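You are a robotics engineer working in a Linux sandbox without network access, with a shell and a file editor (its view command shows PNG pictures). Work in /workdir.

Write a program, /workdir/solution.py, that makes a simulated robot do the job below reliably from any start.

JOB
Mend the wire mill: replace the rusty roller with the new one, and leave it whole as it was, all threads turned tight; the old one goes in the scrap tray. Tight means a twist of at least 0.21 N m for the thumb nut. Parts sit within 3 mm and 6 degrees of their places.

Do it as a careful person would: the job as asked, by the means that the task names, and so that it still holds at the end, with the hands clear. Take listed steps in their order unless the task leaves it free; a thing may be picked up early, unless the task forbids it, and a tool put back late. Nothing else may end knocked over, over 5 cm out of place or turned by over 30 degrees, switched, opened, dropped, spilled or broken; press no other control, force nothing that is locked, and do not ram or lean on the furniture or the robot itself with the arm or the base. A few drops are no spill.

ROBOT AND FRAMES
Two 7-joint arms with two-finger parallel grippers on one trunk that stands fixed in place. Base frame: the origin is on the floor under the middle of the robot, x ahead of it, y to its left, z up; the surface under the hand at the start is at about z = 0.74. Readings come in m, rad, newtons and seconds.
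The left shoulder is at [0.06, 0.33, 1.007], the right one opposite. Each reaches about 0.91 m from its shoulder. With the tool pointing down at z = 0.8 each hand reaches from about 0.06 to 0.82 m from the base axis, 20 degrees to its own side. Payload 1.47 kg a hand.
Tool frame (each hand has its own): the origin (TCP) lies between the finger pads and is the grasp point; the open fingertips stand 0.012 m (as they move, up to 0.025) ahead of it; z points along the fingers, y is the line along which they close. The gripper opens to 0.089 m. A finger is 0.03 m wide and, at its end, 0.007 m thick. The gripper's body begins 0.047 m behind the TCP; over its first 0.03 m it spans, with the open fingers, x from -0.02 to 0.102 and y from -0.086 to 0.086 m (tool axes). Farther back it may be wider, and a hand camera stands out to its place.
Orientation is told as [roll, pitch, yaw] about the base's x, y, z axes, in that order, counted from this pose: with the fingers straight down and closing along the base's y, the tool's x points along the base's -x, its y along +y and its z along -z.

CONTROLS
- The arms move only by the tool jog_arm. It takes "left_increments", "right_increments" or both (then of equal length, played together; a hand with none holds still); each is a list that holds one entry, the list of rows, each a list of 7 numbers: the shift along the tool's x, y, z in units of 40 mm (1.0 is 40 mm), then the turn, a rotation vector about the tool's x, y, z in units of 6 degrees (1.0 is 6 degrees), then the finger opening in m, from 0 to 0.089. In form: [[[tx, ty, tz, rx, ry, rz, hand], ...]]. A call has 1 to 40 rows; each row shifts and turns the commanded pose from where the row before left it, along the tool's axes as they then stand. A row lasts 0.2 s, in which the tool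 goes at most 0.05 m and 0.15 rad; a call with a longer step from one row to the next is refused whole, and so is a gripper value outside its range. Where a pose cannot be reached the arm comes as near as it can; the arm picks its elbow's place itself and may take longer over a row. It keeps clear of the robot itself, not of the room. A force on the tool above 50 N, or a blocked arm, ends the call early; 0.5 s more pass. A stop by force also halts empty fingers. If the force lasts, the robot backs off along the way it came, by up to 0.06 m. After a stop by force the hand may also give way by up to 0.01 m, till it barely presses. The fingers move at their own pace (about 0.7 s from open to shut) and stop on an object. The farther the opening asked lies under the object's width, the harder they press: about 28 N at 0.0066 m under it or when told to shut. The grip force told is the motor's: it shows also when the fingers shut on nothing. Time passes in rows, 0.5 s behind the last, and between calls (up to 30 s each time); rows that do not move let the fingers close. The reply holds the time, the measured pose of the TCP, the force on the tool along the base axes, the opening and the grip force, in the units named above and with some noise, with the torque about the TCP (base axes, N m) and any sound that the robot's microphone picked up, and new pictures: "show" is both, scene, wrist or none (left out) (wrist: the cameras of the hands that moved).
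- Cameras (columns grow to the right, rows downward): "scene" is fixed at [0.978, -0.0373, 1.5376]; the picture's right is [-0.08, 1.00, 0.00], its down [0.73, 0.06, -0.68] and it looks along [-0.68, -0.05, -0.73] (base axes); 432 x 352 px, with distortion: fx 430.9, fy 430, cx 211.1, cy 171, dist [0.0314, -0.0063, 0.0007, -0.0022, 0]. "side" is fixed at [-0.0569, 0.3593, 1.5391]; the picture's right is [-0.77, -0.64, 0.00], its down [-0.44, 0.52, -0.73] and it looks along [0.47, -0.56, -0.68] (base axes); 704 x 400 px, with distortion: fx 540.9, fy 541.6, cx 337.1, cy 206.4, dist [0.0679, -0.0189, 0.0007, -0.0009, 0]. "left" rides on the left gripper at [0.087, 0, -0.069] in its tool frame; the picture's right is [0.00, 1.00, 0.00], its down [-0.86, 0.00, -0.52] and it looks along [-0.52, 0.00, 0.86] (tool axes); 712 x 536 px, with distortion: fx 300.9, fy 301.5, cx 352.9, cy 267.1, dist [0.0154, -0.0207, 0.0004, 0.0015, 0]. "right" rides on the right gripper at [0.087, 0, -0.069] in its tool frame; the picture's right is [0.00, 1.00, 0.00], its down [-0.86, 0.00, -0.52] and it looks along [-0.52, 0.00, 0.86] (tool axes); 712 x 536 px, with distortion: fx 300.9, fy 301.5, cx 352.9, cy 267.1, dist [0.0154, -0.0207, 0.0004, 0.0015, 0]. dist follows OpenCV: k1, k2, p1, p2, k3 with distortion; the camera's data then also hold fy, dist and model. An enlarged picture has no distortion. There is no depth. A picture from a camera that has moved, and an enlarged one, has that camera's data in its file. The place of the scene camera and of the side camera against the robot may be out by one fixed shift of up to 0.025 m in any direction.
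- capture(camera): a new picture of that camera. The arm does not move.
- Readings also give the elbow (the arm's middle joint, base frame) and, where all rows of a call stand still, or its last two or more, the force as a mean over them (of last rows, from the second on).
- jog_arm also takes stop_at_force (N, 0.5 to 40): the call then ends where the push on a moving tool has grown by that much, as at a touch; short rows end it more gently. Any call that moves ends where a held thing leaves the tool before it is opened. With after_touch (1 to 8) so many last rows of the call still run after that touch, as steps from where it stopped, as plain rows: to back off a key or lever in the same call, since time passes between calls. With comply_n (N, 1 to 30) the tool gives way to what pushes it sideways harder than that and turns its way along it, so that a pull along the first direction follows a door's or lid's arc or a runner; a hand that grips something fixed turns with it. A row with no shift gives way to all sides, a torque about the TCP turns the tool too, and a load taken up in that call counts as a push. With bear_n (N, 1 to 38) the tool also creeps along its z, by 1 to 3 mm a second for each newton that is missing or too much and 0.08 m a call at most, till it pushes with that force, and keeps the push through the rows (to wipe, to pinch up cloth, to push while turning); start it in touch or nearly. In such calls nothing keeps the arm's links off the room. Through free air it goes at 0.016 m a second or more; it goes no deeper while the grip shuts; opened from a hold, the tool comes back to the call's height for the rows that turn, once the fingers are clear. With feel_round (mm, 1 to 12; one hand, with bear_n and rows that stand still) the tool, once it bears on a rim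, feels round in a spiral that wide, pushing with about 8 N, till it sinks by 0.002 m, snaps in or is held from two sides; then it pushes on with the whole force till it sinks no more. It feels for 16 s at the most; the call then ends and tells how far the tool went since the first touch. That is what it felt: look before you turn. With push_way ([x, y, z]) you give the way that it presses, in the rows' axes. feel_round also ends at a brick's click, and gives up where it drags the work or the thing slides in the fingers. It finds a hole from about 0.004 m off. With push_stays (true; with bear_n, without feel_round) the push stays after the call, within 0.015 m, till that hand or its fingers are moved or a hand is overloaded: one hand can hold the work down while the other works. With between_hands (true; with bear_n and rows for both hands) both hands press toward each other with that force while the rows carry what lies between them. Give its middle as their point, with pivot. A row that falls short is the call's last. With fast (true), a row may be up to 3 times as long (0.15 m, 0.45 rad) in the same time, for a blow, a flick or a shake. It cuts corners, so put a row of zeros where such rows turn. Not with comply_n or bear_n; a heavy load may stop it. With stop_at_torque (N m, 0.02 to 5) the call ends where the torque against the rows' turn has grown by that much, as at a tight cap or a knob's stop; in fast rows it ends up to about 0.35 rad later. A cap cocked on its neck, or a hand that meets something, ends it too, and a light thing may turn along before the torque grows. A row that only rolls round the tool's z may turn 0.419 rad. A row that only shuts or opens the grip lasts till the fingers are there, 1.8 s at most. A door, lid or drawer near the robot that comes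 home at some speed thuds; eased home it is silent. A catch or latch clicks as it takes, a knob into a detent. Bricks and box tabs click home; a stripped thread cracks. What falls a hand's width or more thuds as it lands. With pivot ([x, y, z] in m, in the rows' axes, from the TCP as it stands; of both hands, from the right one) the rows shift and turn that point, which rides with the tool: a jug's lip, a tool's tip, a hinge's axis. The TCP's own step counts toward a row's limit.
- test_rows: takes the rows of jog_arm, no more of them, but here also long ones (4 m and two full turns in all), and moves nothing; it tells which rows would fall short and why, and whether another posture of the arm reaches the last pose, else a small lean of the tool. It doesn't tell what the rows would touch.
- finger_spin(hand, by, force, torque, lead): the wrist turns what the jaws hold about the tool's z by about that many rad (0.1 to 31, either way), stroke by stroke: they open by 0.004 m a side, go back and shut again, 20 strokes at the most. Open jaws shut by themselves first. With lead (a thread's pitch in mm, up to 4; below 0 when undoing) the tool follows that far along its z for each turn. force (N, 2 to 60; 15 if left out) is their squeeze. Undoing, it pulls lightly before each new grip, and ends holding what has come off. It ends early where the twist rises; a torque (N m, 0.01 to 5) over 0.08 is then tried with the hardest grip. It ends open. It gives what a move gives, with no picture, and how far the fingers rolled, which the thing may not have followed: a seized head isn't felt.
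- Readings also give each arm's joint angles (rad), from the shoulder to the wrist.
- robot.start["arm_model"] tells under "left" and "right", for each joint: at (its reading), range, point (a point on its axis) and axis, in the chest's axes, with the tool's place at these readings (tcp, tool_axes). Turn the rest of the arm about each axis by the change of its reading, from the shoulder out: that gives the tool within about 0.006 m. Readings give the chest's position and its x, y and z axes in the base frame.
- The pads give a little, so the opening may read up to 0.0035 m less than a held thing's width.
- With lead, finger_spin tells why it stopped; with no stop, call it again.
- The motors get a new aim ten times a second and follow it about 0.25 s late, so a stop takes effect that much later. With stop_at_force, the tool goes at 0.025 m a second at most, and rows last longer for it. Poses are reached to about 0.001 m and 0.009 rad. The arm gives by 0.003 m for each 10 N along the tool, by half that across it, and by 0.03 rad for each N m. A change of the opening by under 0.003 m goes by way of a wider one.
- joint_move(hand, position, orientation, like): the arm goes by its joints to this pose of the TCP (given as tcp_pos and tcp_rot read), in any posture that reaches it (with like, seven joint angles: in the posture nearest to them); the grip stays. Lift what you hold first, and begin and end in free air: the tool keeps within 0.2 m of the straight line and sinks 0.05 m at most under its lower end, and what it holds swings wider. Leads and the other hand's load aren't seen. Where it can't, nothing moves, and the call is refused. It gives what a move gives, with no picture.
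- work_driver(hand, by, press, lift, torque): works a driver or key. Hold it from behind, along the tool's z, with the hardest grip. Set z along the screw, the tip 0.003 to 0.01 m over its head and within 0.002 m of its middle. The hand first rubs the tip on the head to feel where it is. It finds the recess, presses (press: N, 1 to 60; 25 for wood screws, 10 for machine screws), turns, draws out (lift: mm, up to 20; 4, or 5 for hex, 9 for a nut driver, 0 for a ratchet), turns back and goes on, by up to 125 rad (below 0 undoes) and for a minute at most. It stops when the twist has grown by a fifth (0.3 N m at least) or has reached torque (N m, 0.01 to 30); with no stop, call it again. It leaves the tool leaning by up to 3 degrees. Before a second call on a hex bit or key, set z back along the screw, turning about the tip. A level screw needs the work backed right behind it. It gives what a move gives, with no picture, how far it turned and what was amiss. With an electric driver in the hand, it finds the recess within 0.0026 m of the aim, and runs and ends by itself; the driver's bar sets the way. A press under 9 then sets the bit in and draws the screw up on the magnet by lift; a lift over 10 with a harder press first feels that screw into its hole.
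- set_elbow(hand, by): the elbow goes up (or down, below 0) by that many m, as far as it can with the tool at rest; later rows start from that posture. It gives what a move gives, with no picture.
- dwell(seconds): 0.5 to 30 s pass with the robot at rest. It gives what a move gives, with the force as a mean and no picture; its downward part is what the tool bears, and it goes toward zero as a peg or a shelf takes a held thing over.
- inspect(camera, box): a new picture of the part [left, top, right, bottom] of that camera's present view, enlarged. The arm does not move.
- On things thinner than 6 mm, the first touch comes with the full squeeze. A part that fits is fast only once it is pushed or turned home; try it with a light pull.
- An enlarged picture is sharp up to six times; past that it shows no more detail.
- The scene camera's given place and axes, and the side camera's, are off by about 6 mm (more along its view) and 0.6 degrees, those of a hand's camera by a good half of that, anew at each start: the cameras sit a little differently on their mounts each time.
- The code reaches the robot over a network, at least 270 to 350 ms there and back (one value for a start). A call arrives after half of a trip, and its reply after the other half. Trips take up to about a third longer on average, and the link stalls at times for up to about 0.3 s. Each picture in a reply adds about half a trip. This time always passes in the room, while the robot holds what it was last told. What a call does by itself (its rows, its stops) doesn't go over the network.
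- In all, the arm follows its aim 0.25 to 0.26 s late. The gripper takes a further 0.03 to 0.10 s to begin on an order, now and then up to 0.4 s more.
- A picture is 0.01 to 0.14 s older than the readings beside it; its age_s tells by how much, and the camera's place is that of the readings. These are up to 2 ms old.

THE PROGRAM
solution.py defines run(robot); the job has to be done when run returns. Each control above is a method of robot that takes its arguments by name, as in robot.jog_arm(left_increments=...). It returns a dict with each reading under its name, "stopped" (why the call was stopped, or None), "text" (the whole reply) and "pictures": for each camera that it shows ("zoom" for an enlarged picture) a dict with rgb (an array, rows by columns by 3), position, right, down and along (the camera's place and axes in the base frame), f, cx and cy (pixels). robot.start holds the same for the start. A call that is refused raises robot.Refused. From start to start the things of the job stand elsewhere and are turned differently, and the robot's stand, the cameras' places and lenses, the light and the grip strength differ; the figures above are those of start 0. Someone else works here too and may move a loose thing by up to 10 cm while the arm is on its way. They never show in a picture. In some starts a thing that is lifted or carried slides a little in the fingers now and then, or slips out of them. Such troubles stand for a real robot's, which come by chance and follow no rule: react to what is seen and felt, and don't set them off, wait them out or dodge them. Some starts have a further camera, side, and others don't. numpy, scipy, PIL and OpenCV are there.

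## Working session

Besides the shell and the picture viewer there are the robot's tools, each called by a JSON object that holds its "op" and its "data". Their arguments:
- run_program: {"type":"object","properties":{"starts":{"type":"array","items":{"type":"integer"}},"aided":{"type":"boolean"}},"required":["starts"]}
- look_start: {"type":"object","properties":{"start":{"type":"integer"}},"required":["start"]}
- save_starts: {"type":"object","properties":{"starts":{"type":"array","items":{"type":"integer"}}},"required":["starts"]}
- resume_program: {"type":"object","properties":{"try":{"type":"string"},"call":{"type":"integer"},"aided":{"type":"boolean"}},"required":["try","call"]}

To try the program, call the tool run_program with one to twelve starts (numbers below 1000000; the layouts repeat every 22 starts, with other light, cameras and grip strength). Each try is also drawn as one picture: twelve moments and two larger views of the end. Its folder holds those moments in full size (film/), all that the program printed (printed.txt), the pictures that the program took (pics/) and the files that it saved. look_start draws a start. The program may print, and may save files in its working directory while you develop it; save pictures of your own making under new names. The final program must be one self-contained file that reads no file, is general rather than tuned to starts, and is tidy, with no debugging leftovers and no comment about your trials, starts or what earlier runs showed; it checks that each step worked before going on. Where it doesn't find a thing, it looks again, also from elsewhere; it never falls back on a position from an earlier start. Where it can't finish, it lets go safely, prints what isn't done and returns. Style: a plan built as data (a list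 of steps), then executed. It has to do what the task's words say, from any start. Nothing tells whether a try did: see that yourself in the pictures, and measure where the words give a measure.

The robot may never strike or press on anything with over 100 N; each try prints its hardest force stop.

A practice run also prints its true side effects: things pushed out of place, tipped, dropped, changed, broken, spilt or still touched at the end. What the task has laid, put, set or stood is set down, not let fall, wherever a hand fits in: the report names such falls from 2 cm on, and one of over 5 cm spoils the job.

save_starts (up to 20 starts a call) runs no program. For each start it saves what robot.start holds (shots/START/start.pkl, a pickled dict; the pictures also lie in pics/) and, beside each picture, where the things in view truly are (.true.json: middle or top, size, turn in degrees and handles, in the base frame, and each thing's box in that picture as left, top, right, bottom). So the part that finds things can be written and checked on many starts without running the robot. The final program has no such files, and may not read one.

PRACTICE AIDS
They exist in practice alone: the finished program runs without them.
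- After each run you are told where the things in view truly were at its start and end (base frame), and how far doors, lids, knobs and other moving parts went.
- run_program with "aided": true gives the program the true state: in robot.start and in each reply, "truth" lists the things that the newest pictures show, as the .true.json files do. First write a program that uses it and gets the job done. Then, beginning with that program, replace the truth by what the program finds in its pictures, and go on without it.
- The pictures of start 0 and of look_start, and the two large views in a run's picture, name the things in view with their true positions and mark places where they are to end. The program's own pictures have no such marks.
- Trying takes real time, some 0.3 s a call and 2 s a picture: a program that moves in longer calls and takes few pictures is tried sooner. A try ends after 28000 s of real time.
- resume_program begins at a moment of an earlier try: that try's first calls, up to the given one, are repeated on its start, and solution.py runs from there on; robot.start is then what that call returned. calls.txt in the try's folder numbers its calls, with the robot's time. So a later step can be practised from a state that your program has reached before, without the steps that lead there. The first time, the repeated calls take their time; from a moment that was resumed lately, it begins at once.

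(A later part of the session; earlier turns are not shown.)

```bash
cd /workdir && sed -n 416,770p src/e_job.py
```

```text
    def free_hand(self):
        """Puts down what a hand still holds, or notes that it has lost it."""
        arm = self.busy
        if arm and arm.load:
            part, place = arm.load, arm.tool @ arm.hold
            if arm.holds_something() and self.lift_out(arm):
                self.park(arm)
                part.fell_at = part.pose[:2, 3]
            else:
                self.let_go(arm)
                part.lose(place)
        elif arm and arm.opening <= SHUT:
            self.let_go(arm)

    def get_ready(self):
        """Frees the hand, and looks for any part that has gone astray."""
        self.mistaken = []
        self.free_hand()
        for part in self.parts:
            if part.pose is None and part.fell_at is not None:
                self.find(part, [], part.fell_at, 0.3)


# ------------------------------------------------------------------ the job's steps

SNUG, TIGHT = 0.15, (0.33, 0.3, 0.27)   # N m; the lower twists are for fingers that slip
NUDGES = np.r_[np.zeros((2, 3)), ring(1.2 * MM, 0, 6), ring(2.4 * MM, 0, 8)]


class Job(Handling):
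    """The steps of the repair. Each starts from what is known, so it can be run again."""

    def survey(self):
        """Finds the mill, picks the arm that will work on it, then finds the other things."""
        mill = self.mill
        for arm in self.arms:
            arm.swing(arm.rest())
        self.find(mill, self.views, np.array([0.55, 0.0]), 0.6)
        for part in self.mounted():
            part.pose = self.seat(part)
        studs = [self.seat(part) for part in self.parts if part.shape is NUT]
        self.fitter = min(self.arms, key=lambda arm: max(arm.polar(stud)[0] for stud in studs))
        arm, centre = self.fitter, mill.pose[:2, 3]
        for wind in np.array([60, 140, 220, 300]) * DEG:
            self.travel(arm, arm.lookout(centre, SURVEY_HEIGHT, wind))
            self.views.insert(0, self.look(arm))
        leeway = spread(12, 12, 5, yaw=3)
        mill.pose = max((mill.pose, spun(mill.pose, np.pi)), key=lambda guess: sum(
            self.sight(mill, view, guess, leeway).score for view in self.views[:4]))
        self.calibrate(self.views)
        self.find_leaflet(self.views)
        for thing in (self.tray, self.things["new roller"]):
            self.find(thing, self.views, centre, 0.4)

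    # -- out of the mill and into it

    def take_out(self, name):
        """Lifts a part out of the mill and lays it on the table."""
        part = self.things[name]
        for _ in range(4):
            if not part.mounted and self.gap(part, part.pose) > 0.015:
                return
            self.park(self.take(part).arm)
        raise Trouble(f"the {name} does not come to lie clear of the other things")

    def scrap(self, name):
        """Lays a part in the scrap tray."""
        part = self.things[name]

        def places():
            floor = TABLE_HEIGHT + 4 * MM
            return [part.shape.resting(self.tray.pose @ turn @ tilt(roll * DEG), floor)
                    for turn in self.tray.shape.symmetries for roll in range(0, 360, 15)]

        if part.fell_at is not None and self.in_tray(part) and not self.can_take(part):
            return self.check_scrapped(part, next(self.lookouts(part.pose[:2, 3])))
        arm = self.fetch(part, places(), self.arms)
        for _ in range(4):
            _, place = self.nearest_goal(arm, inv(arm.hold), places(), self.terrain())
            if place is None:
                raise Trouble("this hand cannot get into the scrap tray")
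            self.travel(arm, arm.above(place @ inv(arm.hold), 0.05))
            view, _ = self.check_hold(arm)
            before = self.tray.pose
            if not self.follow_up(self.tray, view):
                continue
            place = self.tray.pose @ inv(before) @ place
            self.travel(arm, arm.above(place @ inv(arm.hold), 0.04))
            if self.lower(arm, place):
                self.let_go(arm)
                part.fell_at = None
                return self.check_scrapped(part, self.look(arm))
        raise Trouble(f"the {name} does not go into the scrap tray")

    def check_scrapped(self, part, view):
        leeway = levelled(spread(8, 10, 3, 8, 3, 6), part.pose)
        found = best([self.sight(part, view, part.pose @ tilt(roll * DEG), leeway)
                      for roll in (0, -20, 20, -40, 40)])
        tray = self.sight(self.tray, view, self.tray.pose, spread(6, 6, 1, yaw=4))
        if min(found.score, tray.score) < 0.5:
            part.lose(part.pose)
            raise Trouble(f"the {part.name} is not seen in the scrap tray")

    def fetch_for_seat(self, part):
        """Gets a part into the fitter's hand, ready to go into its seat."""
        seat = self.seat(part)
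        seats = [seat @ turn for turn in part.shape.symmetries]
        arm = self.fetch(part, seats, [self.fitter])
        _, nearest = self.nearest_goal(arm, inv(arm.hold), seats, self.terrain())
        if nearest is not None:
            arm.hold = arm.hold @ inv(nearest) @ seat
        return arm

    def line_up(self, arm, nudge):
        """Holds a part just over its seat, off by a nudge. Returns the tool's pose at the seat."""
        part = arm.load
        _, seen = self.check_hold(arm)
        if not seen or lean(arm.hold @ DOWN) > 12 * DEG:
            raise Trouble(f"the {part.name} does not lie well in the hand")
        seat = self.seat(part) @ pose(nudge)
        if part.shape is NUT:
            seat = pose(seat[:3, 3], heading(arm.tool @ arm.hold))
        tool, depth = seat @ inv(arm.hold), self.depth(part, self.seat(part))
        arm.settle(arm.above(tool, depth + 4 * MM), 0.9 * MM)
        arm.settle(arm.above(tool, depth))
        return tool

    def slide_in(self, arm, tool):
        """Lowers the hand till something holds it. Tells whether the part is in its seat then."""
        entered = arm.tool[2, 3] - 9 * MM
        for _ in range(8):
            before = arm.tool[2, 3]
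            force, aim = (5, entered - 2 * MM) if before > entered else (12, tool[2, 3] - 4 * MM)
            arm.feel(raised(arm.tool, aim - before), force, 2.5 * MM)
            if arm.tool[2, 3] < tool[2, 3] + 1.5 * MM or arm.tool[2, 3] > before - 0.7 * MM:
                break
        note("put in", untwist(inv(tool) @ arm.tool) / np.repeat([MM, DEG], 3))  #DEV
        return arm.tool[2, 3] < tool[2, 3] + 2.5 * MM

    def put_in(self, name):
        """Lowers a roller or the bridge into its seat."""
        part = self.things[name]
        if part.mounted:
            return self.look_at_seat(part)
        arm, seat = self.fetch_for_seat(part), self.seat(part)
        self.travel(arm, arm.above(seat @ inv(arm.hold), self.depth(part, seat) + 0.012))
        for nudge in NUDGES:
            if self.slide_in(arm, self.line_up(arm, nudge)):
                part.mounted, part.pose, part.fell_at = True, seat, None
                self.let_go(arm)
                return self.look_at_seat(part)
            if not self.lift_out(arm):
                break
        raise Trouble(f"the {name} does not go into its seat")

    def look_at_seat(self, part):
        arm, wind = self.fitter, np.clip(self.fitter.polar(self.fitter.tool)[3], 1, TURN - 1)
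        self.travel(arm, arm.lookout(part.pose[:2, 3], max(part.pose[2, 3] + 0.09, 0.93), wind))
        self.check_seat(part, self.look(arm))

    # -- threads

    def on_nut(self, nut):
        """The tool's pose, at its present yaw, for a nut on its stud."""
        height = GRIP_HEIGHT + np.clip(nut.height, 0, THREAD_LENGTH)
        return pose(self.seat(nut)[:3, 3] + [0, 0, height], heading(self.fitter.tool @ DOWN)) @ DOWN

    def over_stud(self, nut, way, height):
        """The tool's pose over a nut's seat, wound back for a turn this way."""
        place = self.fitter.polar(raised(self.seat(nut), GRIP_HEIGHT + height))[:3]
        return self.fitter.drawn_in(self.fitter.unpolar(*place, np.pi + way * 110 * DEG))

    def go_to_nut(self, nut, way):
        """Brings the open fingers round a nut on its stud."""
        arm = self.fitter
        self.travel(arm, self.over_stud(nut, way, 0.045))
        arm.grip(OPEN)
        arm.settle(self.over_stud(nut, way, 0.025), 1.2 * MM)
        if arm.feel(self.on_nut(nut), 5):
            raise Trouble(f"the fingers met something on their way to the {nut.name}")

    def regrip(self, nut, way, room):
        """Takes a fresh grip on a nut, with room to turn it so far this way."""
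        arm = self.fitter
        arm.roll(-way * min(arm.roll_room(-way), max(room - arm.roll_room(way), 0)), AJAR)
        arm.settle(self.on_nut(nut), 0.9 * MM)
        arm.grip(SHUT)
        if not arm.holds_something():
            nut.lose(nut.pose)
            raise Trouble(f"the fingers missed the {nut.name}")

    def stroke(self, nut, way, longest=TURN, **stop):
        """Turns a nut as far as the wrist goes. Tells whether a stop ended the turn."""
        arm = self.fitter
        self.regrip(nut, way, longest)
        angle = way * min(arm.roll_room(way), longest)
        # A nut that comes off must not be pressed back, or it catches in its thread again.
        advance = angle / TURN * THREAD_PITCH - (way < 0) * 0.5 * MM
        turned, stopped = arm.roll(angle, SHUT, advance, **stop)
        nut.height -= turned / TURN * THREAD_PITCH
        note("stroke", nut.name, "turned %.2f height %.2f" % (turned, nut.height / MM), stopped)  #DEV
        return stopped

    def comes_off(self):
        """Pulls lightly at the nut in the hand."""
        arm = self.fitter
        start = arm.tool
        stopped = arm.follow([raised(start, 5.5 * MM)], 2 * MM, stop_at_force=5)
        return not stopped and arm.tool[2, 3] > start[2, 3] + 3 * MM

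    def unscrew(self, name):
        """Turns a nut off its stud and lays it on the table."""
        nut, arm = self.things[name], self.fitter
        if not nut.mounted:
            return self.take_out(name)
        self.go_to_nut(nut, -1)
        for _ in range(16):
            if nut.height > THREAD_LENGTH + 1.5 * MM:
                self.stroke(nut, 1, 2.5)
                nut.height = THREAD_LENGTH - 2 * MM
            self.stroke(nut, -1)
            hold = inv(arm.tool) @ raised(self.seat(nut), min(nut.height, THREAD_LENGTH))
            if nut.height > THREAD_LENGTH - 2.5 * MM and self.comes_off():
                nut.mounted, arm.load, arm.hold = False, nut, hold
                return self.park(arm)
        raise Trouble(f"the {name} does not come off")

    def start_thread(self, nut):
        """Sets a nut on its stud and turns it till the thread holds it."""
        arm = self.fetch_for_seat(nut)
        for nudge in NUDGES:
            self.travel(arm, self.over_stud(nut, 1, 0.028))
            tool = self.line_up(arm, nudge)
            if not arm.feel(raised(tool, THREAD_LENGTH - 5 * MM), 3, 1.5 * MM):
                continue
            note("on stud", untwist(inv(tool) @ arm.tool) / np.repeat([MM, DEG], 3))  #DEV
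            axis, angles = pose((arm.tool @ arm.hold)[:3, 3]), np.arange(1, 27) * 0.13
            arm.follow([axis @ pose((0, 0, -angle / TURN * THREAD_PITCH), -angle) @ inv(axis)
                        @ arm.tool for angle in angles])
            if not self.comes_off():
                nut.mounted, nut.pose, nut.fell_at = True, self.seat(nut), None
                nut.height = THREAD_LENGTH - angles[-1] / TURN * THREAD_PITCH
                arm.load = arm.hold = None
                return
        raise Trouble(f"the {nut.name} does not take to its thread")

    def screw_on(self, name):
        """Runs a nut down its stud till it bears on the bridge."""
        nut = self.things[name]
        if nut.mounted:
            self.go_to_nut(nut, 1)
        else:
            self.start_thread(nut)
        for _ in range(12):
            if self.stroke(nut, 1, stop_at_torque=SNUG) and nut.height < 1.5 * MM:
                break
        nut.height = 0
        self.let_go(self.fitter)
        self.look_at_seat(nut)

    def tighten(self, name):
        """Turns a nut that is down, bit by bit, till it bears well over the twist asked for."""
        nut, arm = self.things[name], self.fitter
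        if not nut.mounted or nut.height > 1.5 * MM:
            self.screw_on(name)
        self.go_to_nut(nut, 1)
        for wanted in TIGHT:
            self.regrip(nut, 1, 2.5)
            twists = [0.0]
            while len(twists) < 22 and np.mean(twists[-2:]) < wanted:
                arm.roll(0.16 if twists[-1] < wanted - 0.12 else 0.07, SHUT, rate=0.08)
                twists.append(arm.torque)
            note("twists", twists)  #DEV
            if np.mean(twists[-2:]) >= wanted:
                self.let_go(arm)
                self.look_at_seat(nut)
                return print(f"The {name} bears {np.mean(twists[-2:]):.2f} N m.")
        raise Trouble(f"the {name} does not get tight")

    def withdraw(self):
        """Leaves both hands empty and clear of everything."""
        arm = self.busy or self.arms[0]
        if arm.load and arm.holds_something():
            arm.feel(raised(arm.tool, TABLE_HEIGHT - arm.tool[2, 3]), 5)
        if arm.opening <= SHUT:
            self.let_go(arm)
        self.travel(arm, arm.rest())


# ------------------------------------------------------------------ the plan

PLAN = [
    ("find the mill, the scrap tray and the new roller", Job.survey, ()),
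    ("unscrew the crank-side nut", Job.unscrew, ("crank-side nut",)),
    ("unscrew the other nut", Job.unscrew, ("other nut",)),
    ("lift off the bridge", Job.take_out, ("bridge",)),
    ("take out the grooved roller", Job.take_out, ("grooved roller",)),
    ("lay the rusty roller in the scrap tray", Job.scrap, ("rusty roller",)),
    ("put in the new roller", Job.put_in, ("new roller",)),
    ("put back the grooved roller", Job.put_in, ("grooved roller",)),
    ("put back the bridge", Job.put_in, ("bridge",)),
    ("screw on the crank-side nut", Job.screw_on, ("crank-side nut",)),
    ("screw on the other nut", Job.screw_on, ("other nut",)),
    ("tighten the other nut", Job.tighten, ("other nut",)),
    ("tighten the crank-side nut", Job.tighten, ("crank-side nut",)),
]
ATTEMPTS = 8                            # at one step
SEARCHES = 2                            # all round, for a thing that is missing


def attempt(robot, what, *actions):
    """Runs actions. If they do not work, prints why and returns that trouble."""
    note("=====", what)  #DEV
    try:
        for action in actions:
            action()
    except (Trouble, robot.Refused) as trouble:
        print(f"Could not {what}: {trouble}.")
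        note("TROUBLE", what, trouble)  #DEV
        return trouble
    return None


def carry_out(robot, job, what, action):
    """Tries a step till it has worked. Tells whether it has."""
    job.failed, searches = [], 0
    for _ in range(ATTEMPTS):
        trouble = attempt(robot, what, job.get_ready, action)
        searches += isinstance(trouble, Missing)
        if trouble is None or searches == SEARCHES:
            break
    return trouble is None


def run(robot):
    job = Job(robot)
    note_job(job)  #DEV
    for number, (what, step, arguments) in enumerate(PLAN):
        if not carry_out(robot, job, what, partial(step, job, *arguments)):
            attempt(robot, "put down what is in the hand", job.free_hand)
            print("Not done:", "; ".join(what for what, _, _ in PLAN[number:]) + ".")
            break
    else:
        print("The mill is mended.")
    attempt(robot, "withdraw the hand", job.withdraw)
```

```bash
cd /workdir && cat src/c_arm.py && cat src/b_vision.py
```

```text
# ------------------------------------------------------------------ arms

DOWN = np.diag([-1.0, 1.0, -1.0, 1.0])
ARM_LENGTH = 0.6483                     # from the shoulder to the wrist
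HAND_LENGTH, WRIST_OFFSET = 0.247, 0.076
ROLL_RANGE = 2.6                        # of the last joint, either way
OPEN, AJAR, SHUT = 0.048, 0.041, 0.02   # the fingers, for all but the thinnest grips


def between(start, end, step):
    """Poses from one to another, at most a step and a row's turn apart."""
    change = untwist(inv(start) @ end)
    count = math.ceil(max(norm(change[:3]) / step, norm(change[3:]) / 0.14, 1))
    turns = [twist([0, 0, 0, *change[3:] * k / count]) for k in range(1, count + 1)]
    return [start @ pose(change[:3] * k / count) @ turn for k, turn in enumerate(turns, 1)]


class Arm:
    """One arm with its camera. Its wind is the hand's yaw, counted from the way the arm points."""

    def __init__(self, robot, side):
        self.robot, self.side = robot, side
        start, model = robot.start, robot.start["arm_model"][side]
        self.shoulder = start["chest position"] + np.array(model["point"][0]) @ start["chest axes"]
        self.pan_sign = np.sign(model["axis"][0][2])
        self.roll_sign = np.sign(np.dot(model["axis"][6], model["tool_axes"][2]))
        self.read(start)
        self.opening = min(self.width, 0.089)
        self.mount = np.zeros(6)
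        self.load = self.hold = None    # the thing in the hand, and its pose in the tool frame
        self.first_view = View(start["pictures"][side], self.mount, self.body())
        self.camera_to_tool = inv(self.first_view.reported) @ self.tool

    def read(self, reply):
        self.tool = np.eye(4)
        self.tool[:3, :3] = Rotation.from_euler("xyz", reply[self.side + "_tcp_rot"]).as_matrix()
        self.tool[:3, 3] = reply[self.side + "_tcp_pos"]
        self.tool = self.tool @ DOWN
        self.width = reply[self.side + "_gripper_width"]
        self.torque = reply[self.side + "_ft_torque"][2]
        self.joints = reply[self.side + "_joint angles"]
        self.last_joint = self.joints[6] * self.roll_sign

    def body(self):
        return self.tool, gripper(round(self.width / MM))

    def skin(self):
        """Points on the hand and its load, in the tool frame."""
        if self.load:
            return np.r_[hand_skin(self.clear), apply(self.hold, self.load.shape.skin)]
        return hand_skin(max(self.opening, OPEN))

    @property
    def clear(self):
        """The opening that frees what the fingers hold."""
        return round(self.opening + AJAR - SHUT, 3)

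    def look(self):
        picture = self.robot.capture(camera=self.side)["pictures"][self.side]
        view = View(picture, self.mount, None)
        self.tool = view.reported @ self.camera_to_tool
        view.hand = self.body()
        return view

    def holds_something(self):
        return self.width > self.opening + 4 * MM

    # -- reach

    def polar(self, tool):
        """Radius, bearing, height and wind of a tool pose."""
        x, y = tool[:2, 3] - self.shoulder[:2]
        bearing = math.atan2(y, x)
        wind = (heading(tool @ DOWN) - bearing) % TURN
        return np.array([math.hypot(x, y), bearing, tool[2, 3], wind])

    def unpolar(self, radius, bearing, height, wind, *slant):
        place = self.shoulder[:2] + radius * np.array([np.cos(bearing), np.sin(bearing)])
        level = pose((*place, height), bearing + wind)
        return (level @ twist([0, 0, 0, *slant]) if slant else level) @ DOWN

    def wrist(self, tool):
        """Where the wrist is for a tool pose, as seen from the shoulder."""
        axis = tool[:3, 2]
        behind = tool[:3, 3] - HAND_LENGTH * axis - self.shoulder
        across = behind - (behind @ axis) * axis
        return behind - WRIST_OFFSET * across / norm(across)

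    def headway(self, tool):
        """How much higher than a pose the hand can get."""
        x, y, z = self.wrist(tool)
        return math.sqrt(max(ARM_LENGTH ** 2 - x * x - y * y, 0)) - z

    def strain(self, tool):
        """How awkward a pose is for this arm; over 1 it is out of reach."""
        wrist = self.wrist(tool)
        if norm(wrist) > ARM_LENGTH - MM:
            return np.inf
        _, bearing, _, wind = self.polar(tool)
        inward = -bearing * np.sign(self.shoulder[1])
        return max(abs(wind - np.pi) / (135 * DEG - 0.7 * lean(tool @ DOWN)), inward / (80 * DEG),
                   0.15 / norm(wrist[:2]), (norm(wrist) - 0.45) / 0.22)

    def above(self, tool, height):
        """A pose raised by a height, or by as much as the arm can."""
        return raised(tool, np.clip(self.headway(tool), 0, height))

    def behind(self, tool, distance):
        """A pose drawn back along the fingers by a distance, or by as much as the arm can."""
        wrist, back = self.wrist(tool), -tool[:3, 2]
        outward = wrist @ back
        room = math.sqrt(max(outward ** 2 + ARM_LENGTH ** 2 - wrist @ wrist, 0)) - outward
        return tool @ pose((0, 0, -np.clip(room, 0, distance)))

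    def drawn_in(self, tool):
        """A pose moved level towards the shoulder, if that is what it takes to reach it."""
        x, y, z = self.wrist(tool)
        share = math.sqrt(max((ARM_LENGTH - MM) ** 2 - z * z, 0) / (x * x + y * y))
        return pose(min(share - 1, 0) * np.array([x, y, 0])) @ tool

    def lookout(self, place, height, wind):
        """The upright pose at this height that is nearest to a place."""
        radius, bearing = self.polar(pose((*place, 0)))[:2]
        rise = height + HAND_LENGTH - self.shoulder[2]
        farthest = np.sqrt(ARM_LENGTH ** 2 - rise ** 2) + WRIST_OFFSET - 0.02
        return self.unpolar(np.clip(radius, 0.28, farthest), bearing, height, wind)

    def rest(self):
        return self.unpolar(0.3, 25 * DEG * np.sign(self.shoulder[1]), 1.1, np.pi)

    def routes(self, goal):
        """Yields rows of poses that lead to a goal. They differ in where the hand turns."""
        start, end = [np.r_[self.polar(tool), untwist(spun(tool, -heading(tool @ DOWN)) @ DOWN)[3:]]
                      for tool in (self.tool, goal)]
        start[3] += TURN * round((np.pi - self.last_joint - start[3]) / TURN)
        inner = np.r_[0.4, (start[1:3] + end[1:3]) / 2]
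        turn_at = [[np.r_[place[:3], start[3:]], np.r_[place[:3], end[3:]]]
                   for place in (start, end, inner)]
        for corners in [[start, end]] + [[start, *turn, end] for turn in turn_at]:
            points = [start]
            for a, b in zip(corners, corners[1:]):
                change = b - a
                length = np.hypot(change[0], change[1] * max(a[0], b[0]))
                angle = np.hypot(change[1] + change[3], norm(change[4:]))
                count = math.ceil(max(length / 0.025, angle / 0.13, np.abs(change).max()))
                points += list(np.linspace(a, b, count + 1)[1:])
            yield [self.unpolar(*point) for point in points]

    # -- moves

    def swing(self, goal):
        """Goes to an upright pose by the joints, and ends with the elbow squarely over the arm."""
        _, bearing, _, wind = self.polar(goal)
        like = [bearing * self.pan_sign, 0, 0, self.joints[3], 0, self.joints[5],
                (np.pi - wind) * self.roll_sign]
        orientation = Rotation.from_matrix((goal @ DOWN)[:3, :3]).as_euler("xyz")
        reply = self.robot.joint_move(hand=self.side, position=goal[:3, 3].tolist(),
                                      orientation=orientation.tolist(), like=[*map(float, like)])
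        self.read(reply)
        note_reply(self, reply, [], "swing")  #DEV

    def jog(self, steps, opening=None, **stop):
        """Sets the fingers, then makes the steps. Tells whether the stop asked for ended them."""
        if opening is not None and opening != self.opening:
            self.opening, steps = opening, [np.zeros(6), *steps]
        if not len(steps):
            return False
        units = np.repeat([0.04, 6 * DEG], 3)
        rows = [[*map(float, step / units), float(self.opening)] for step in steps]
        reply = self.robot.jog_arm(**{self.side + "_increments": [rows]}, **stop)
        self.read(reply)
        note_reply(self, reply, rows, stop)  #DEV
        if self.load and not self.holds_something():
            raise Trouble(f"the {self.load.name} slipped out of the {self.side} hand")
        if reply["stopped"] and not (stop and "asked" in reply["stopped"]):
            raise Trouble(f"the {self.side} arm was stopped: {reply['stopped']}")
        return bool(reply["stopped"])

    def grip(self, opening):
        self.jog([], opening)

    def follow(self, poses, step=0.035, **stop):
        """Goes through the poses. Tells whether the stop asked for ended the move."""
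        poses = poses[:1] + [p for a, b in zip(poses, poses[1:]) for p in between(a, b, step)]
        while poses:
            poses = between(self.tool, poses[0], step) + poses[1:]
            leg, poses = [self.tool] + poses[:40], poses[40:]
            if self.jog([untwist(inv(a) @ b) for a, b in zip(leg, leg[1:])], **stop):
                return True
            if self.miss(leg[-1]) > 15 * MM:
                raise Trouble(f"the {self.side} arm fell short of its aim")
        return False

    def miss(self, goal):
        return distance(goal, self.tool)

    def settle(self, goal, within=0.5 * MM):
        """Goes to a pose in free air, and corrects what the joints' play leaves over."""
        for _ in range(4):
            if self.miss(goal) > within:
                self.follow([goal], 0.02)
        note("settle", untwist(inv(goal) @ self.tool) / np.repeat([MM, DEG], 3))  #DEV

    def feel(self, goal, force, step=5 * MM):
        """Moves slowly to a pose. Tells whether something held the hand back on the way."""
        way = (goal - self.tool)[:3, 3]
        stopped = self.follow([goal], step, stop_at_force=force)
        return stopped or (goal - self.tool)[:3, 3] @ way > 3 * MM * norm(way)

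    def roll_room(self, way):
        """How far the hand can still roll clockwise (way 1) or anticlockwise (-1)."""
        return ROLL_RANGE - way * self.last_joint

    def roll(self, angle, opening, advance=0.0, rate=0.41, **stop):
        """Rolls the hand clockwise. Returns the angle made and whether the stop ended it."""
        before, count = self.last_joint, math.ceil(abs(angle) / rate + 1e-9)
        steps = [np.array([0, 0, advance, 0, 0, angle]) / count] * count
        stopped = self.jog(steps, opening, **stop)
        return self.last_joint - before, stopped


# ------------------------------------------------------------------ pictures

Sighting = namedtuple("Sighting", "score pose")
Outline = namedtuple("Outline", "pixels normals weights by_pose by_mount share")
UNSEEN = Sighting(0.0, None)
TRIALS = np.random.default_rng(0).uniform(-1, 1, (1500, 6))


def ramp(values, low, high):
    return np.clip((values - low) / (high - low), 0, 1)


def sample(image, pixels):
    """Interpolates an image at a two-dimensional array of pixel positions."""
    return cv2.remap(image, pixels.astype(np.float32), None, cv2.INTER_LINEAR,
                     borderMode=cv2.BORDER_REPLICATE)


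def edge_strength(slopes, normals):
    """By how much a picture changes more across lines with these normals than along them."""
    xx, xy, yy = np.moveaxis(slopes, -1, 0)
    nx, ny = np.moveaxis(normals, -1, 0)
    across = np.maximum(xx * nx * nx + 2 * xy * nx * ny + yy * ny * ny, 0)
    return np.maximum(np.sqrt(across) - np.sqrt(np.maximum(xx + yy - across, 0)), 0)


def normals_of(tangents):
    x, y = np.moveaxis(tangents, -1, 0)
    length = np.hypot(x, y) + 1e-9
    return np.stack([-y / length, x / length], axis=-1)


def colour_maps(rgb):
    """How well each pixel fits each named colour, judged against the wood around it."""
    r, g, b = np.log(cv2.GaussianBlur(rgb.astype(np.float32), (0, 0), 0.8) + 8).transpose(2, 0, 1)
    warmth, redness, light = r - b, r - 2 * g + b, (r + g + b) / 3
    wood = (warmth > -0.05) & (warmth < 1) & (redness < 0.12) & (light > np.median(light) - 0.5)

    def over_wood(values):
        usual = np.median(values[wood]) if wood.any() else np.median(values)
        coarse = np.where(wood, values - usual, 0)[::4, ::4]
        coarse = cv2.medianBlur(np.clip(128 + 100 * coarse, 0, 255).astype(np.uint8), 35)
        local = (cv2.resize(coarse, values.shape[::-1]).astype(np.float32) - 128) / 100
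        return values - usual - local

    warmer, redder, lighter = over_wood(warmth), over_wood(redness), over_wood(light)
    blue, red = ramp(-warmth, 0.15, 0.35), ramp(redder, 0.15, 0.35)
    dark = ramp(-lighter, 0.5, 1.1) * ramp(-warmer, -0.1, 0.1) * ramp(warmth, -0.7, -0.4)
    brass = ramp(warmer, 0.08, 0.3) * ramp(-redder, -0.1, 0.05)
    gleam = ramp(r - r.max(), -0.09, -0.03) * ramp(lighter, 0.03, 0.15)
    pale = ramp(lighter, 0.2, 0.4) * ramp(warmer, -0.2, -0.08)
    grey = np.maximum(ramp(-warmer, 0.03, 0.15), ramp(-warmth, -0.2, -0.1))
    return {"blue": blue, "red": red,
            "dark": cv2.morphologyEx(dark, cv2.MORPH_CLOSE, np.ones((5, 5))),
            "brass": np.max([brass, gleam, pale], axis=0),
            "rust": ramp(warmer, 0.1, 0.3) * ramp(redder, 0.0, 0.12),
            "grey": grey * (1 - blue) * (1 - dark)}


class View:
    """A picture of a hand camera. Its mount corrects the camera pose that the robot reports."""

    def __init__(self, picture, mount, hand):
        self.rgb, self.mount, self.hand = picture["rgb"], mount, hand
        axes = np.c_[picture["right"], picture["down"], picture["along"]]
        self.reported = twist([*picture["position"], *Rotation.from_matrix(axes).as_rotvec()])
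        self.focal = np.array([picture["f"], picture.get("fy", picture["f"])])
        self.middle = np.array([picture["cx"], picture["cy"]])
        self.distortion = picture.get("dist", np.zeros(5))
        self.kept = np.ones(self.rgb.shape[:2], np.float32)     # 0 where edges are rubbed out

    @property
    def camera(self):
        return self.reported @ twist(self.mount)

    @cached_property
    def colours(self):
        return colour_maps(self.rgb)

    @cached_property
    def slopes(self):
        """The structure tensor (xx, xy, yy) of the picture's colours."""
        image = cv2.GaussianBlur(np.sqrt(self.rgb.astype(np.float32) / 255), (0, 0), 0.7)
        dy, dx = np.gradient(image, axis=(0, 1))
        return np.dstack([(dx * dx).sum(axis=2), (dx * dy).sum(axis=2), (dy * dy).sum(axis=2)])

    def pixels(self, local):
        """Projects points given in the camera's frame."""
        x, y = local[:, :2].T / np.maximum(local[:, 2], 0.001)
        k1, k2, p1, p2, k3 = self.distortion
        r2 = np.minimum(x * x + y * y, 2.5)
        gain = 1 + r2 * (k1 + r2 * (k2 + r2 * k3))
        return self.middle + self.focal * np.c_[x * gain + 2 * p1 * x * y + p2 * (r2 + 2 * x * x),
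                                                y * gain + 2 * p2 * x * y + p1 * (r2 + 2 * y * y)]

    def project(self, points, blockers):
        """The pixels of points in the base frame, and which of the points are in plain view.

        Blockers are (pose, solids) pairs that may stand in the way, as the own hand does.
        """
        camera = self.camera
        pixels = self.pixels(apply(inv(camera), points))
        size = np.array(self.rgb.shape[1::-1])
        shown = ((pixels > 3) & (pixels < size - 4)).all(axis=1)
        for frame, solids in [self.hand, *blockers]:
            to_local = inv(frame)
            eye = apply(to_local, camera[:3, 3])
            shown[shown] = ~hidden(solids, apply(to_local, points[shown]), eye)
        return pixels, shown

    def outline(self, solids, frame, blockers):
        """The visible edges, and how each moves across itself with the pose and the mount."""
        to_camera = inv(self.camera) @ frame
        eye = inv(to_camera)[:3, 3]
        edges = [solid.edges(eye) for solid in solids]
        weights = np.repeat([solid.weight for solid in solids], [len(rows) for rows in edges])
        points, ways = np.concatenate(edges).transpose(1, 0, 2)
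        placed = apply(frame, points)
        off_table = placed[:, 2] > TABLE_HEIGHT + 2.5 * MM
        clear = np.flatnonzero(off_table & ~hidden(solids, points, eye))
        pixels, shown = self.project(placed[clear], blockers)
        points, ways, weights = (values[clear[shown]] for values in (points, ways, weights))
        pixels = pixels[shown]
        local = apply(to_camera, points)
        rates = np.dstack([self.pixels(local + step) - pixels for step in np.eye(3) * 1e-6]) * 1e6
        normals = normals_of(np.einsum("nij,nj->ni", rates, ways @ to_camera[:3, :3].T))
        rate = np.einsum("ni,nij->nj", normals, rates)
        own_rate = rate @ to_camera[:3, :3]
        return Outline(pixels, normals, weights, np.c_[own_rate, np.cross(points, own_rate)],
                       -np.c_[rate, np.cross(local, rate)], shown.sum() / max(len(shown), 1))

    def without(self, bodies):
        """A copy of the view with the edges of these (pose, solids) pairs rubbed out."""
        view = copy.copy(self)
        view.kept = np.ones_like(self.kept)
        for k, (frame, solids) in enumerate(bodies):
            outline = self.outline(solids, frame, bodies[:k] + bodies[k + 1:])
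            lengths = 2.5 * MM * norm(outline.by_pose[:, :3], axis=1)
            along = normals_of(outline.normals) * lengths[:, None]
            strokes = np.stack([outline.pixels - along, outline.pixels + along], axis=1)
            cv2.polylines(view.kept, np.rint(strokes).astype(np.int32), False, 0, 2)
        view.slopes = self.slopes * view.kept[..., None]
        return view

    def contrast(self, outline, offsets):
        """The strength of edges that run along the outline, at these offsets across it."""
        pixels = outline.pixels[:, None] + offsets[:, None] * outline.normals[:, None]
        return edge_strength(sample(self.slopes, pixels), outline.normals[:, None])

    def nearest_edges(self, outline, reach):
        """The offset of the clearest edge near each outline point, and the weight it deserves."""
        offsets = np.arange(-reach - 0.5, reach + 0.6, 0.5)
        strength = self.contrast(outline, offsets)
        left, middle, right = strength[:, :-2], strength[:, 1:-1], strength[:, 2:]
        peaks = middle * (middle >= np.maximum(left, right))
        best = (peaks * np.exp(-(offsets[1:-1] / reach) ** 2)).argmax(axis=1)
        at = np.arange(len(best)), best
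        bend = np.minimum(left[at] - 2 * middle[at] + right[at], -1e-6)
        found = offsets[best + 1] + np.clip(0.25 * (left[at] - right[at]) / bend, -0.5, 0.5)
        return found, ramp(peaks[at], 0.008, 0.03) / (1 + (2 * found / reach) ** 2)

    def vote(self, outline, spread):
        """Of many pose changes within the spread, the one that lays the outline on most edges."""
        trials, skip = TRIALS * spread, len(outline.pixels) // 400 + 1
        shifts = outline.by_pose[::skip].astype(np.float32) @ trials.T.astype(np.float32)
        reach = int(min(np.abs(shifts).max(), 90)) + 1
        strength = self.contrast(outline, np.arange(-reach, reach + 1.0))[::skip]
        strength = cv2.GaussianBlur(strength / (strength + 0.04), (0, 1), 0.5 + shifts.std() / 5,
                                    sigmaY=0.1)
        rows = np.repeat(np.arange(len(shifts), dtype=np.float32)[:, None], len(trials), axis=1)
        votes = cv2.remap(strength, shifts + reach, rows, cv2.INTER_NEAREST,
                          borderMode=cv2.BORDER_REPLICATE)
        return trials[(outline.weights[::skip] @ votes).argmax()]

    def fit(self, solids, frame, spread, blockers):
        """Moves a pose, by about the spread in each of its own axes, onto the picture's edges."""
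        moved = np.zeros(6)
        for scale, reach in ((1, 0), (0.45, 0), (0.2, 0), (0, 3), (0, 2), (0, 2)):
            outline = self.outline(solids, frame, blockers)
            if len(outline.pixels) < 15:
                return UNSEEN
            if scale:
                step = self.vote(outline, spread * scale)
            else:
                found, weight = self.nearest_edges(outline, reach)
                step = solve(outline.by_pose, found, weight, moved, spread / 2)
            frame, moved = frame @ twist(step), moved + step
        millimetre = np.median(norm(outline.by_pose[:, :3], axis=1)) * MM
        if millimetre > reach:
            _, weight = self.nearest_edges(outline, millimetre)
        kept = sample(self.kept, outline.pixels[None])[0] ** 2 + 1e-6
        return Sighting(np.average(weight, weights=kept * outline.weights)
                        * ramp(outline.share * kept.mean(), 0.15, 0.5), frame)

    def likeness(self, shape, frame, blockers):
        """How well the colours at a pose agree with a shape's patches: 1 at best."""
        if lean(frame) > 20 * DEG:
            frame = facing(frame, self.camera[:3, 3])
        colours, weights, points = zip(*shape.patches)
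        seen = self.project(apply(frame, np.concatenate(points) * MM), blockers)
        ends = np.cumsum([len(patch) for patch in points])[:-1]
        by_patch = [np.split(values, ends) for values in seen]
        total = most = 0.0
        for colour, weight, pixels, shown in zip(colours, weights, *by_patch):
            total += weight * (sample(self.colours[colour], pixels[None])[0] * shown).mean()
            most += max(weight, 0) * max(shown.mean(), 0.5)
        return total / most

    def sweep(self, shape, centre, radius, blockers, terrain, count, floor=TABLE_HEIGHT):
        """The free poses on a level, near a place, where a shape's patches and lines fit best."""
        height = floor + shape.rest
        size = max(np.abs(points[:, :2]).max() for _, _, points in shape.patches) * MM
        cell = max(2.5 * MM, size / 30, radius / 130)
        pad = int(1.5 * size / cell)
        width = 2 * int(radius / cell) + 1
        knots = (width + 2 * pad) // 4 + 1
        corner = centre - (width // 2 + pad) * cell
        plane = corner + (grid(range(knots), range(knots)) * 4 + 1.5) * cell
        blur = max(1.0, 0.5 * cell * self.focal[0] / (self.camera[2, 3] - height))
        slopes = cv2.GaussianBlur(self.slopes, (0, 0), blur)

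        @lru_cache(maxsize=None)
        def seen_at(level):
            points = np.c_[plane, np.full(len(plane), height + level * MM)]
            pixels, shown = self.project(points, blockers)
            shown &= terrain.heights(points) < floor + 6 * MM
            coarse = np.c_[pixels, shown].reshape(knots, knots, 3).astype(np.float32)
            fine = cv2.resize(coarse, None, fx=4, fy=4)
            return fine[..., :2], fine[..., 2], np.gradient(fine[..., :2], axis=(0, 1))

        @lru_cache(maxsize=None)
        def layer(cue, level):
            pixels, shown, (along_x, along_y) = seen_at(level)
            if cue in self.colours:
                values = sample(self.colours[cue], pixels)
            else:
                normals = normals_of(math.cos(cue * DEG) * along_x + math.sin(cue * DEG) * along_y)
                values = ramp(edge_strength(sample(slopes, pixels), normals), 0.003, 0.03)
            return cv2.GaussianBlur((values * shown).astype(np.float32), (0, 0), 0.6)

        yaws = np.arange(0, 360 // shape.order, 5)
        scores = np.zeros((len(yaws), width, width), np.float32)
        for score, yaw in zip(scores, yaws):
            lines = [(15 * round((way + yaw) / 15) % 180, *rest) for way, *rest in shape.lines]
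            for cue, weight, points in shape.patches + lines:
                cells = np.rint(apply(pose(yaw=yaw * DEG), points)[:, :2] * MM / cell).astype(int)
                for (i, j), z in zip(cells + pad, points[:, 2]):
                    values = layer(cue, round(z))[i:i + width, j:j + width]
                    cv2.scaleAdd(values, weight / len(points), score, score)
        poses = []
        for _ in range(count):
            k, i, j = np.unravel_index(scores.argmax(), scores.shape)
            place = corner + np.array([i + pad, j + pad]) * cell
            poses.append(pose((*place, height), yaws[k] * DEG))
            alike = np.abs(wrap((yaws - yaws[k]) * DEG * shape.order)) < 25 * DEG * shape.order
            scores[alike, max(i - 5, 0):i + 6, max(j - 5, 0):j + 6] = -9
        return poses


def solve(rates, found, weight, moved, leeway):
    """The least-squares step onto the found edges; leeway limits how far it strays in all."""
    stiffness = 2 / np.maximum(leeway, 1e-7)
    weight = np.sqrt(weight)
    return np.linalg.lstsq(np.r_[rates * weight[:, None], np.diag(stiffness)],
                           np.r_[found * weight, -moved * stiffness], rcond=None)[0]


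def spread(x=0.0, y=0.0, z=0.0, roll=0.0, pitch=0.0, yaw=0.0):
    """How far a pose may be off along (mm) and about (degrees) its own axes."""
    return np.r_[np.array([x, y, z]) * MM, np.array([roll, pitch, yaw]) * DEG]


def turned(leeway, frame):
    """A spread, told in the axes of a pose instead of those that the pose is given in."""
    return (leeway.reshape(2, 3) @ np.abs(frame[:3, :3])).ravel()


def levelled(leeway, frame):
    """A spread given along, across and over a pose on the table, told in the pose's own axes."""
    return turned(leeway, spun(frame, -heading(frame)))


def best(sightings):
    return max(sightings, key=lambda sighting: sighting.score, default=UNSEEN)
```

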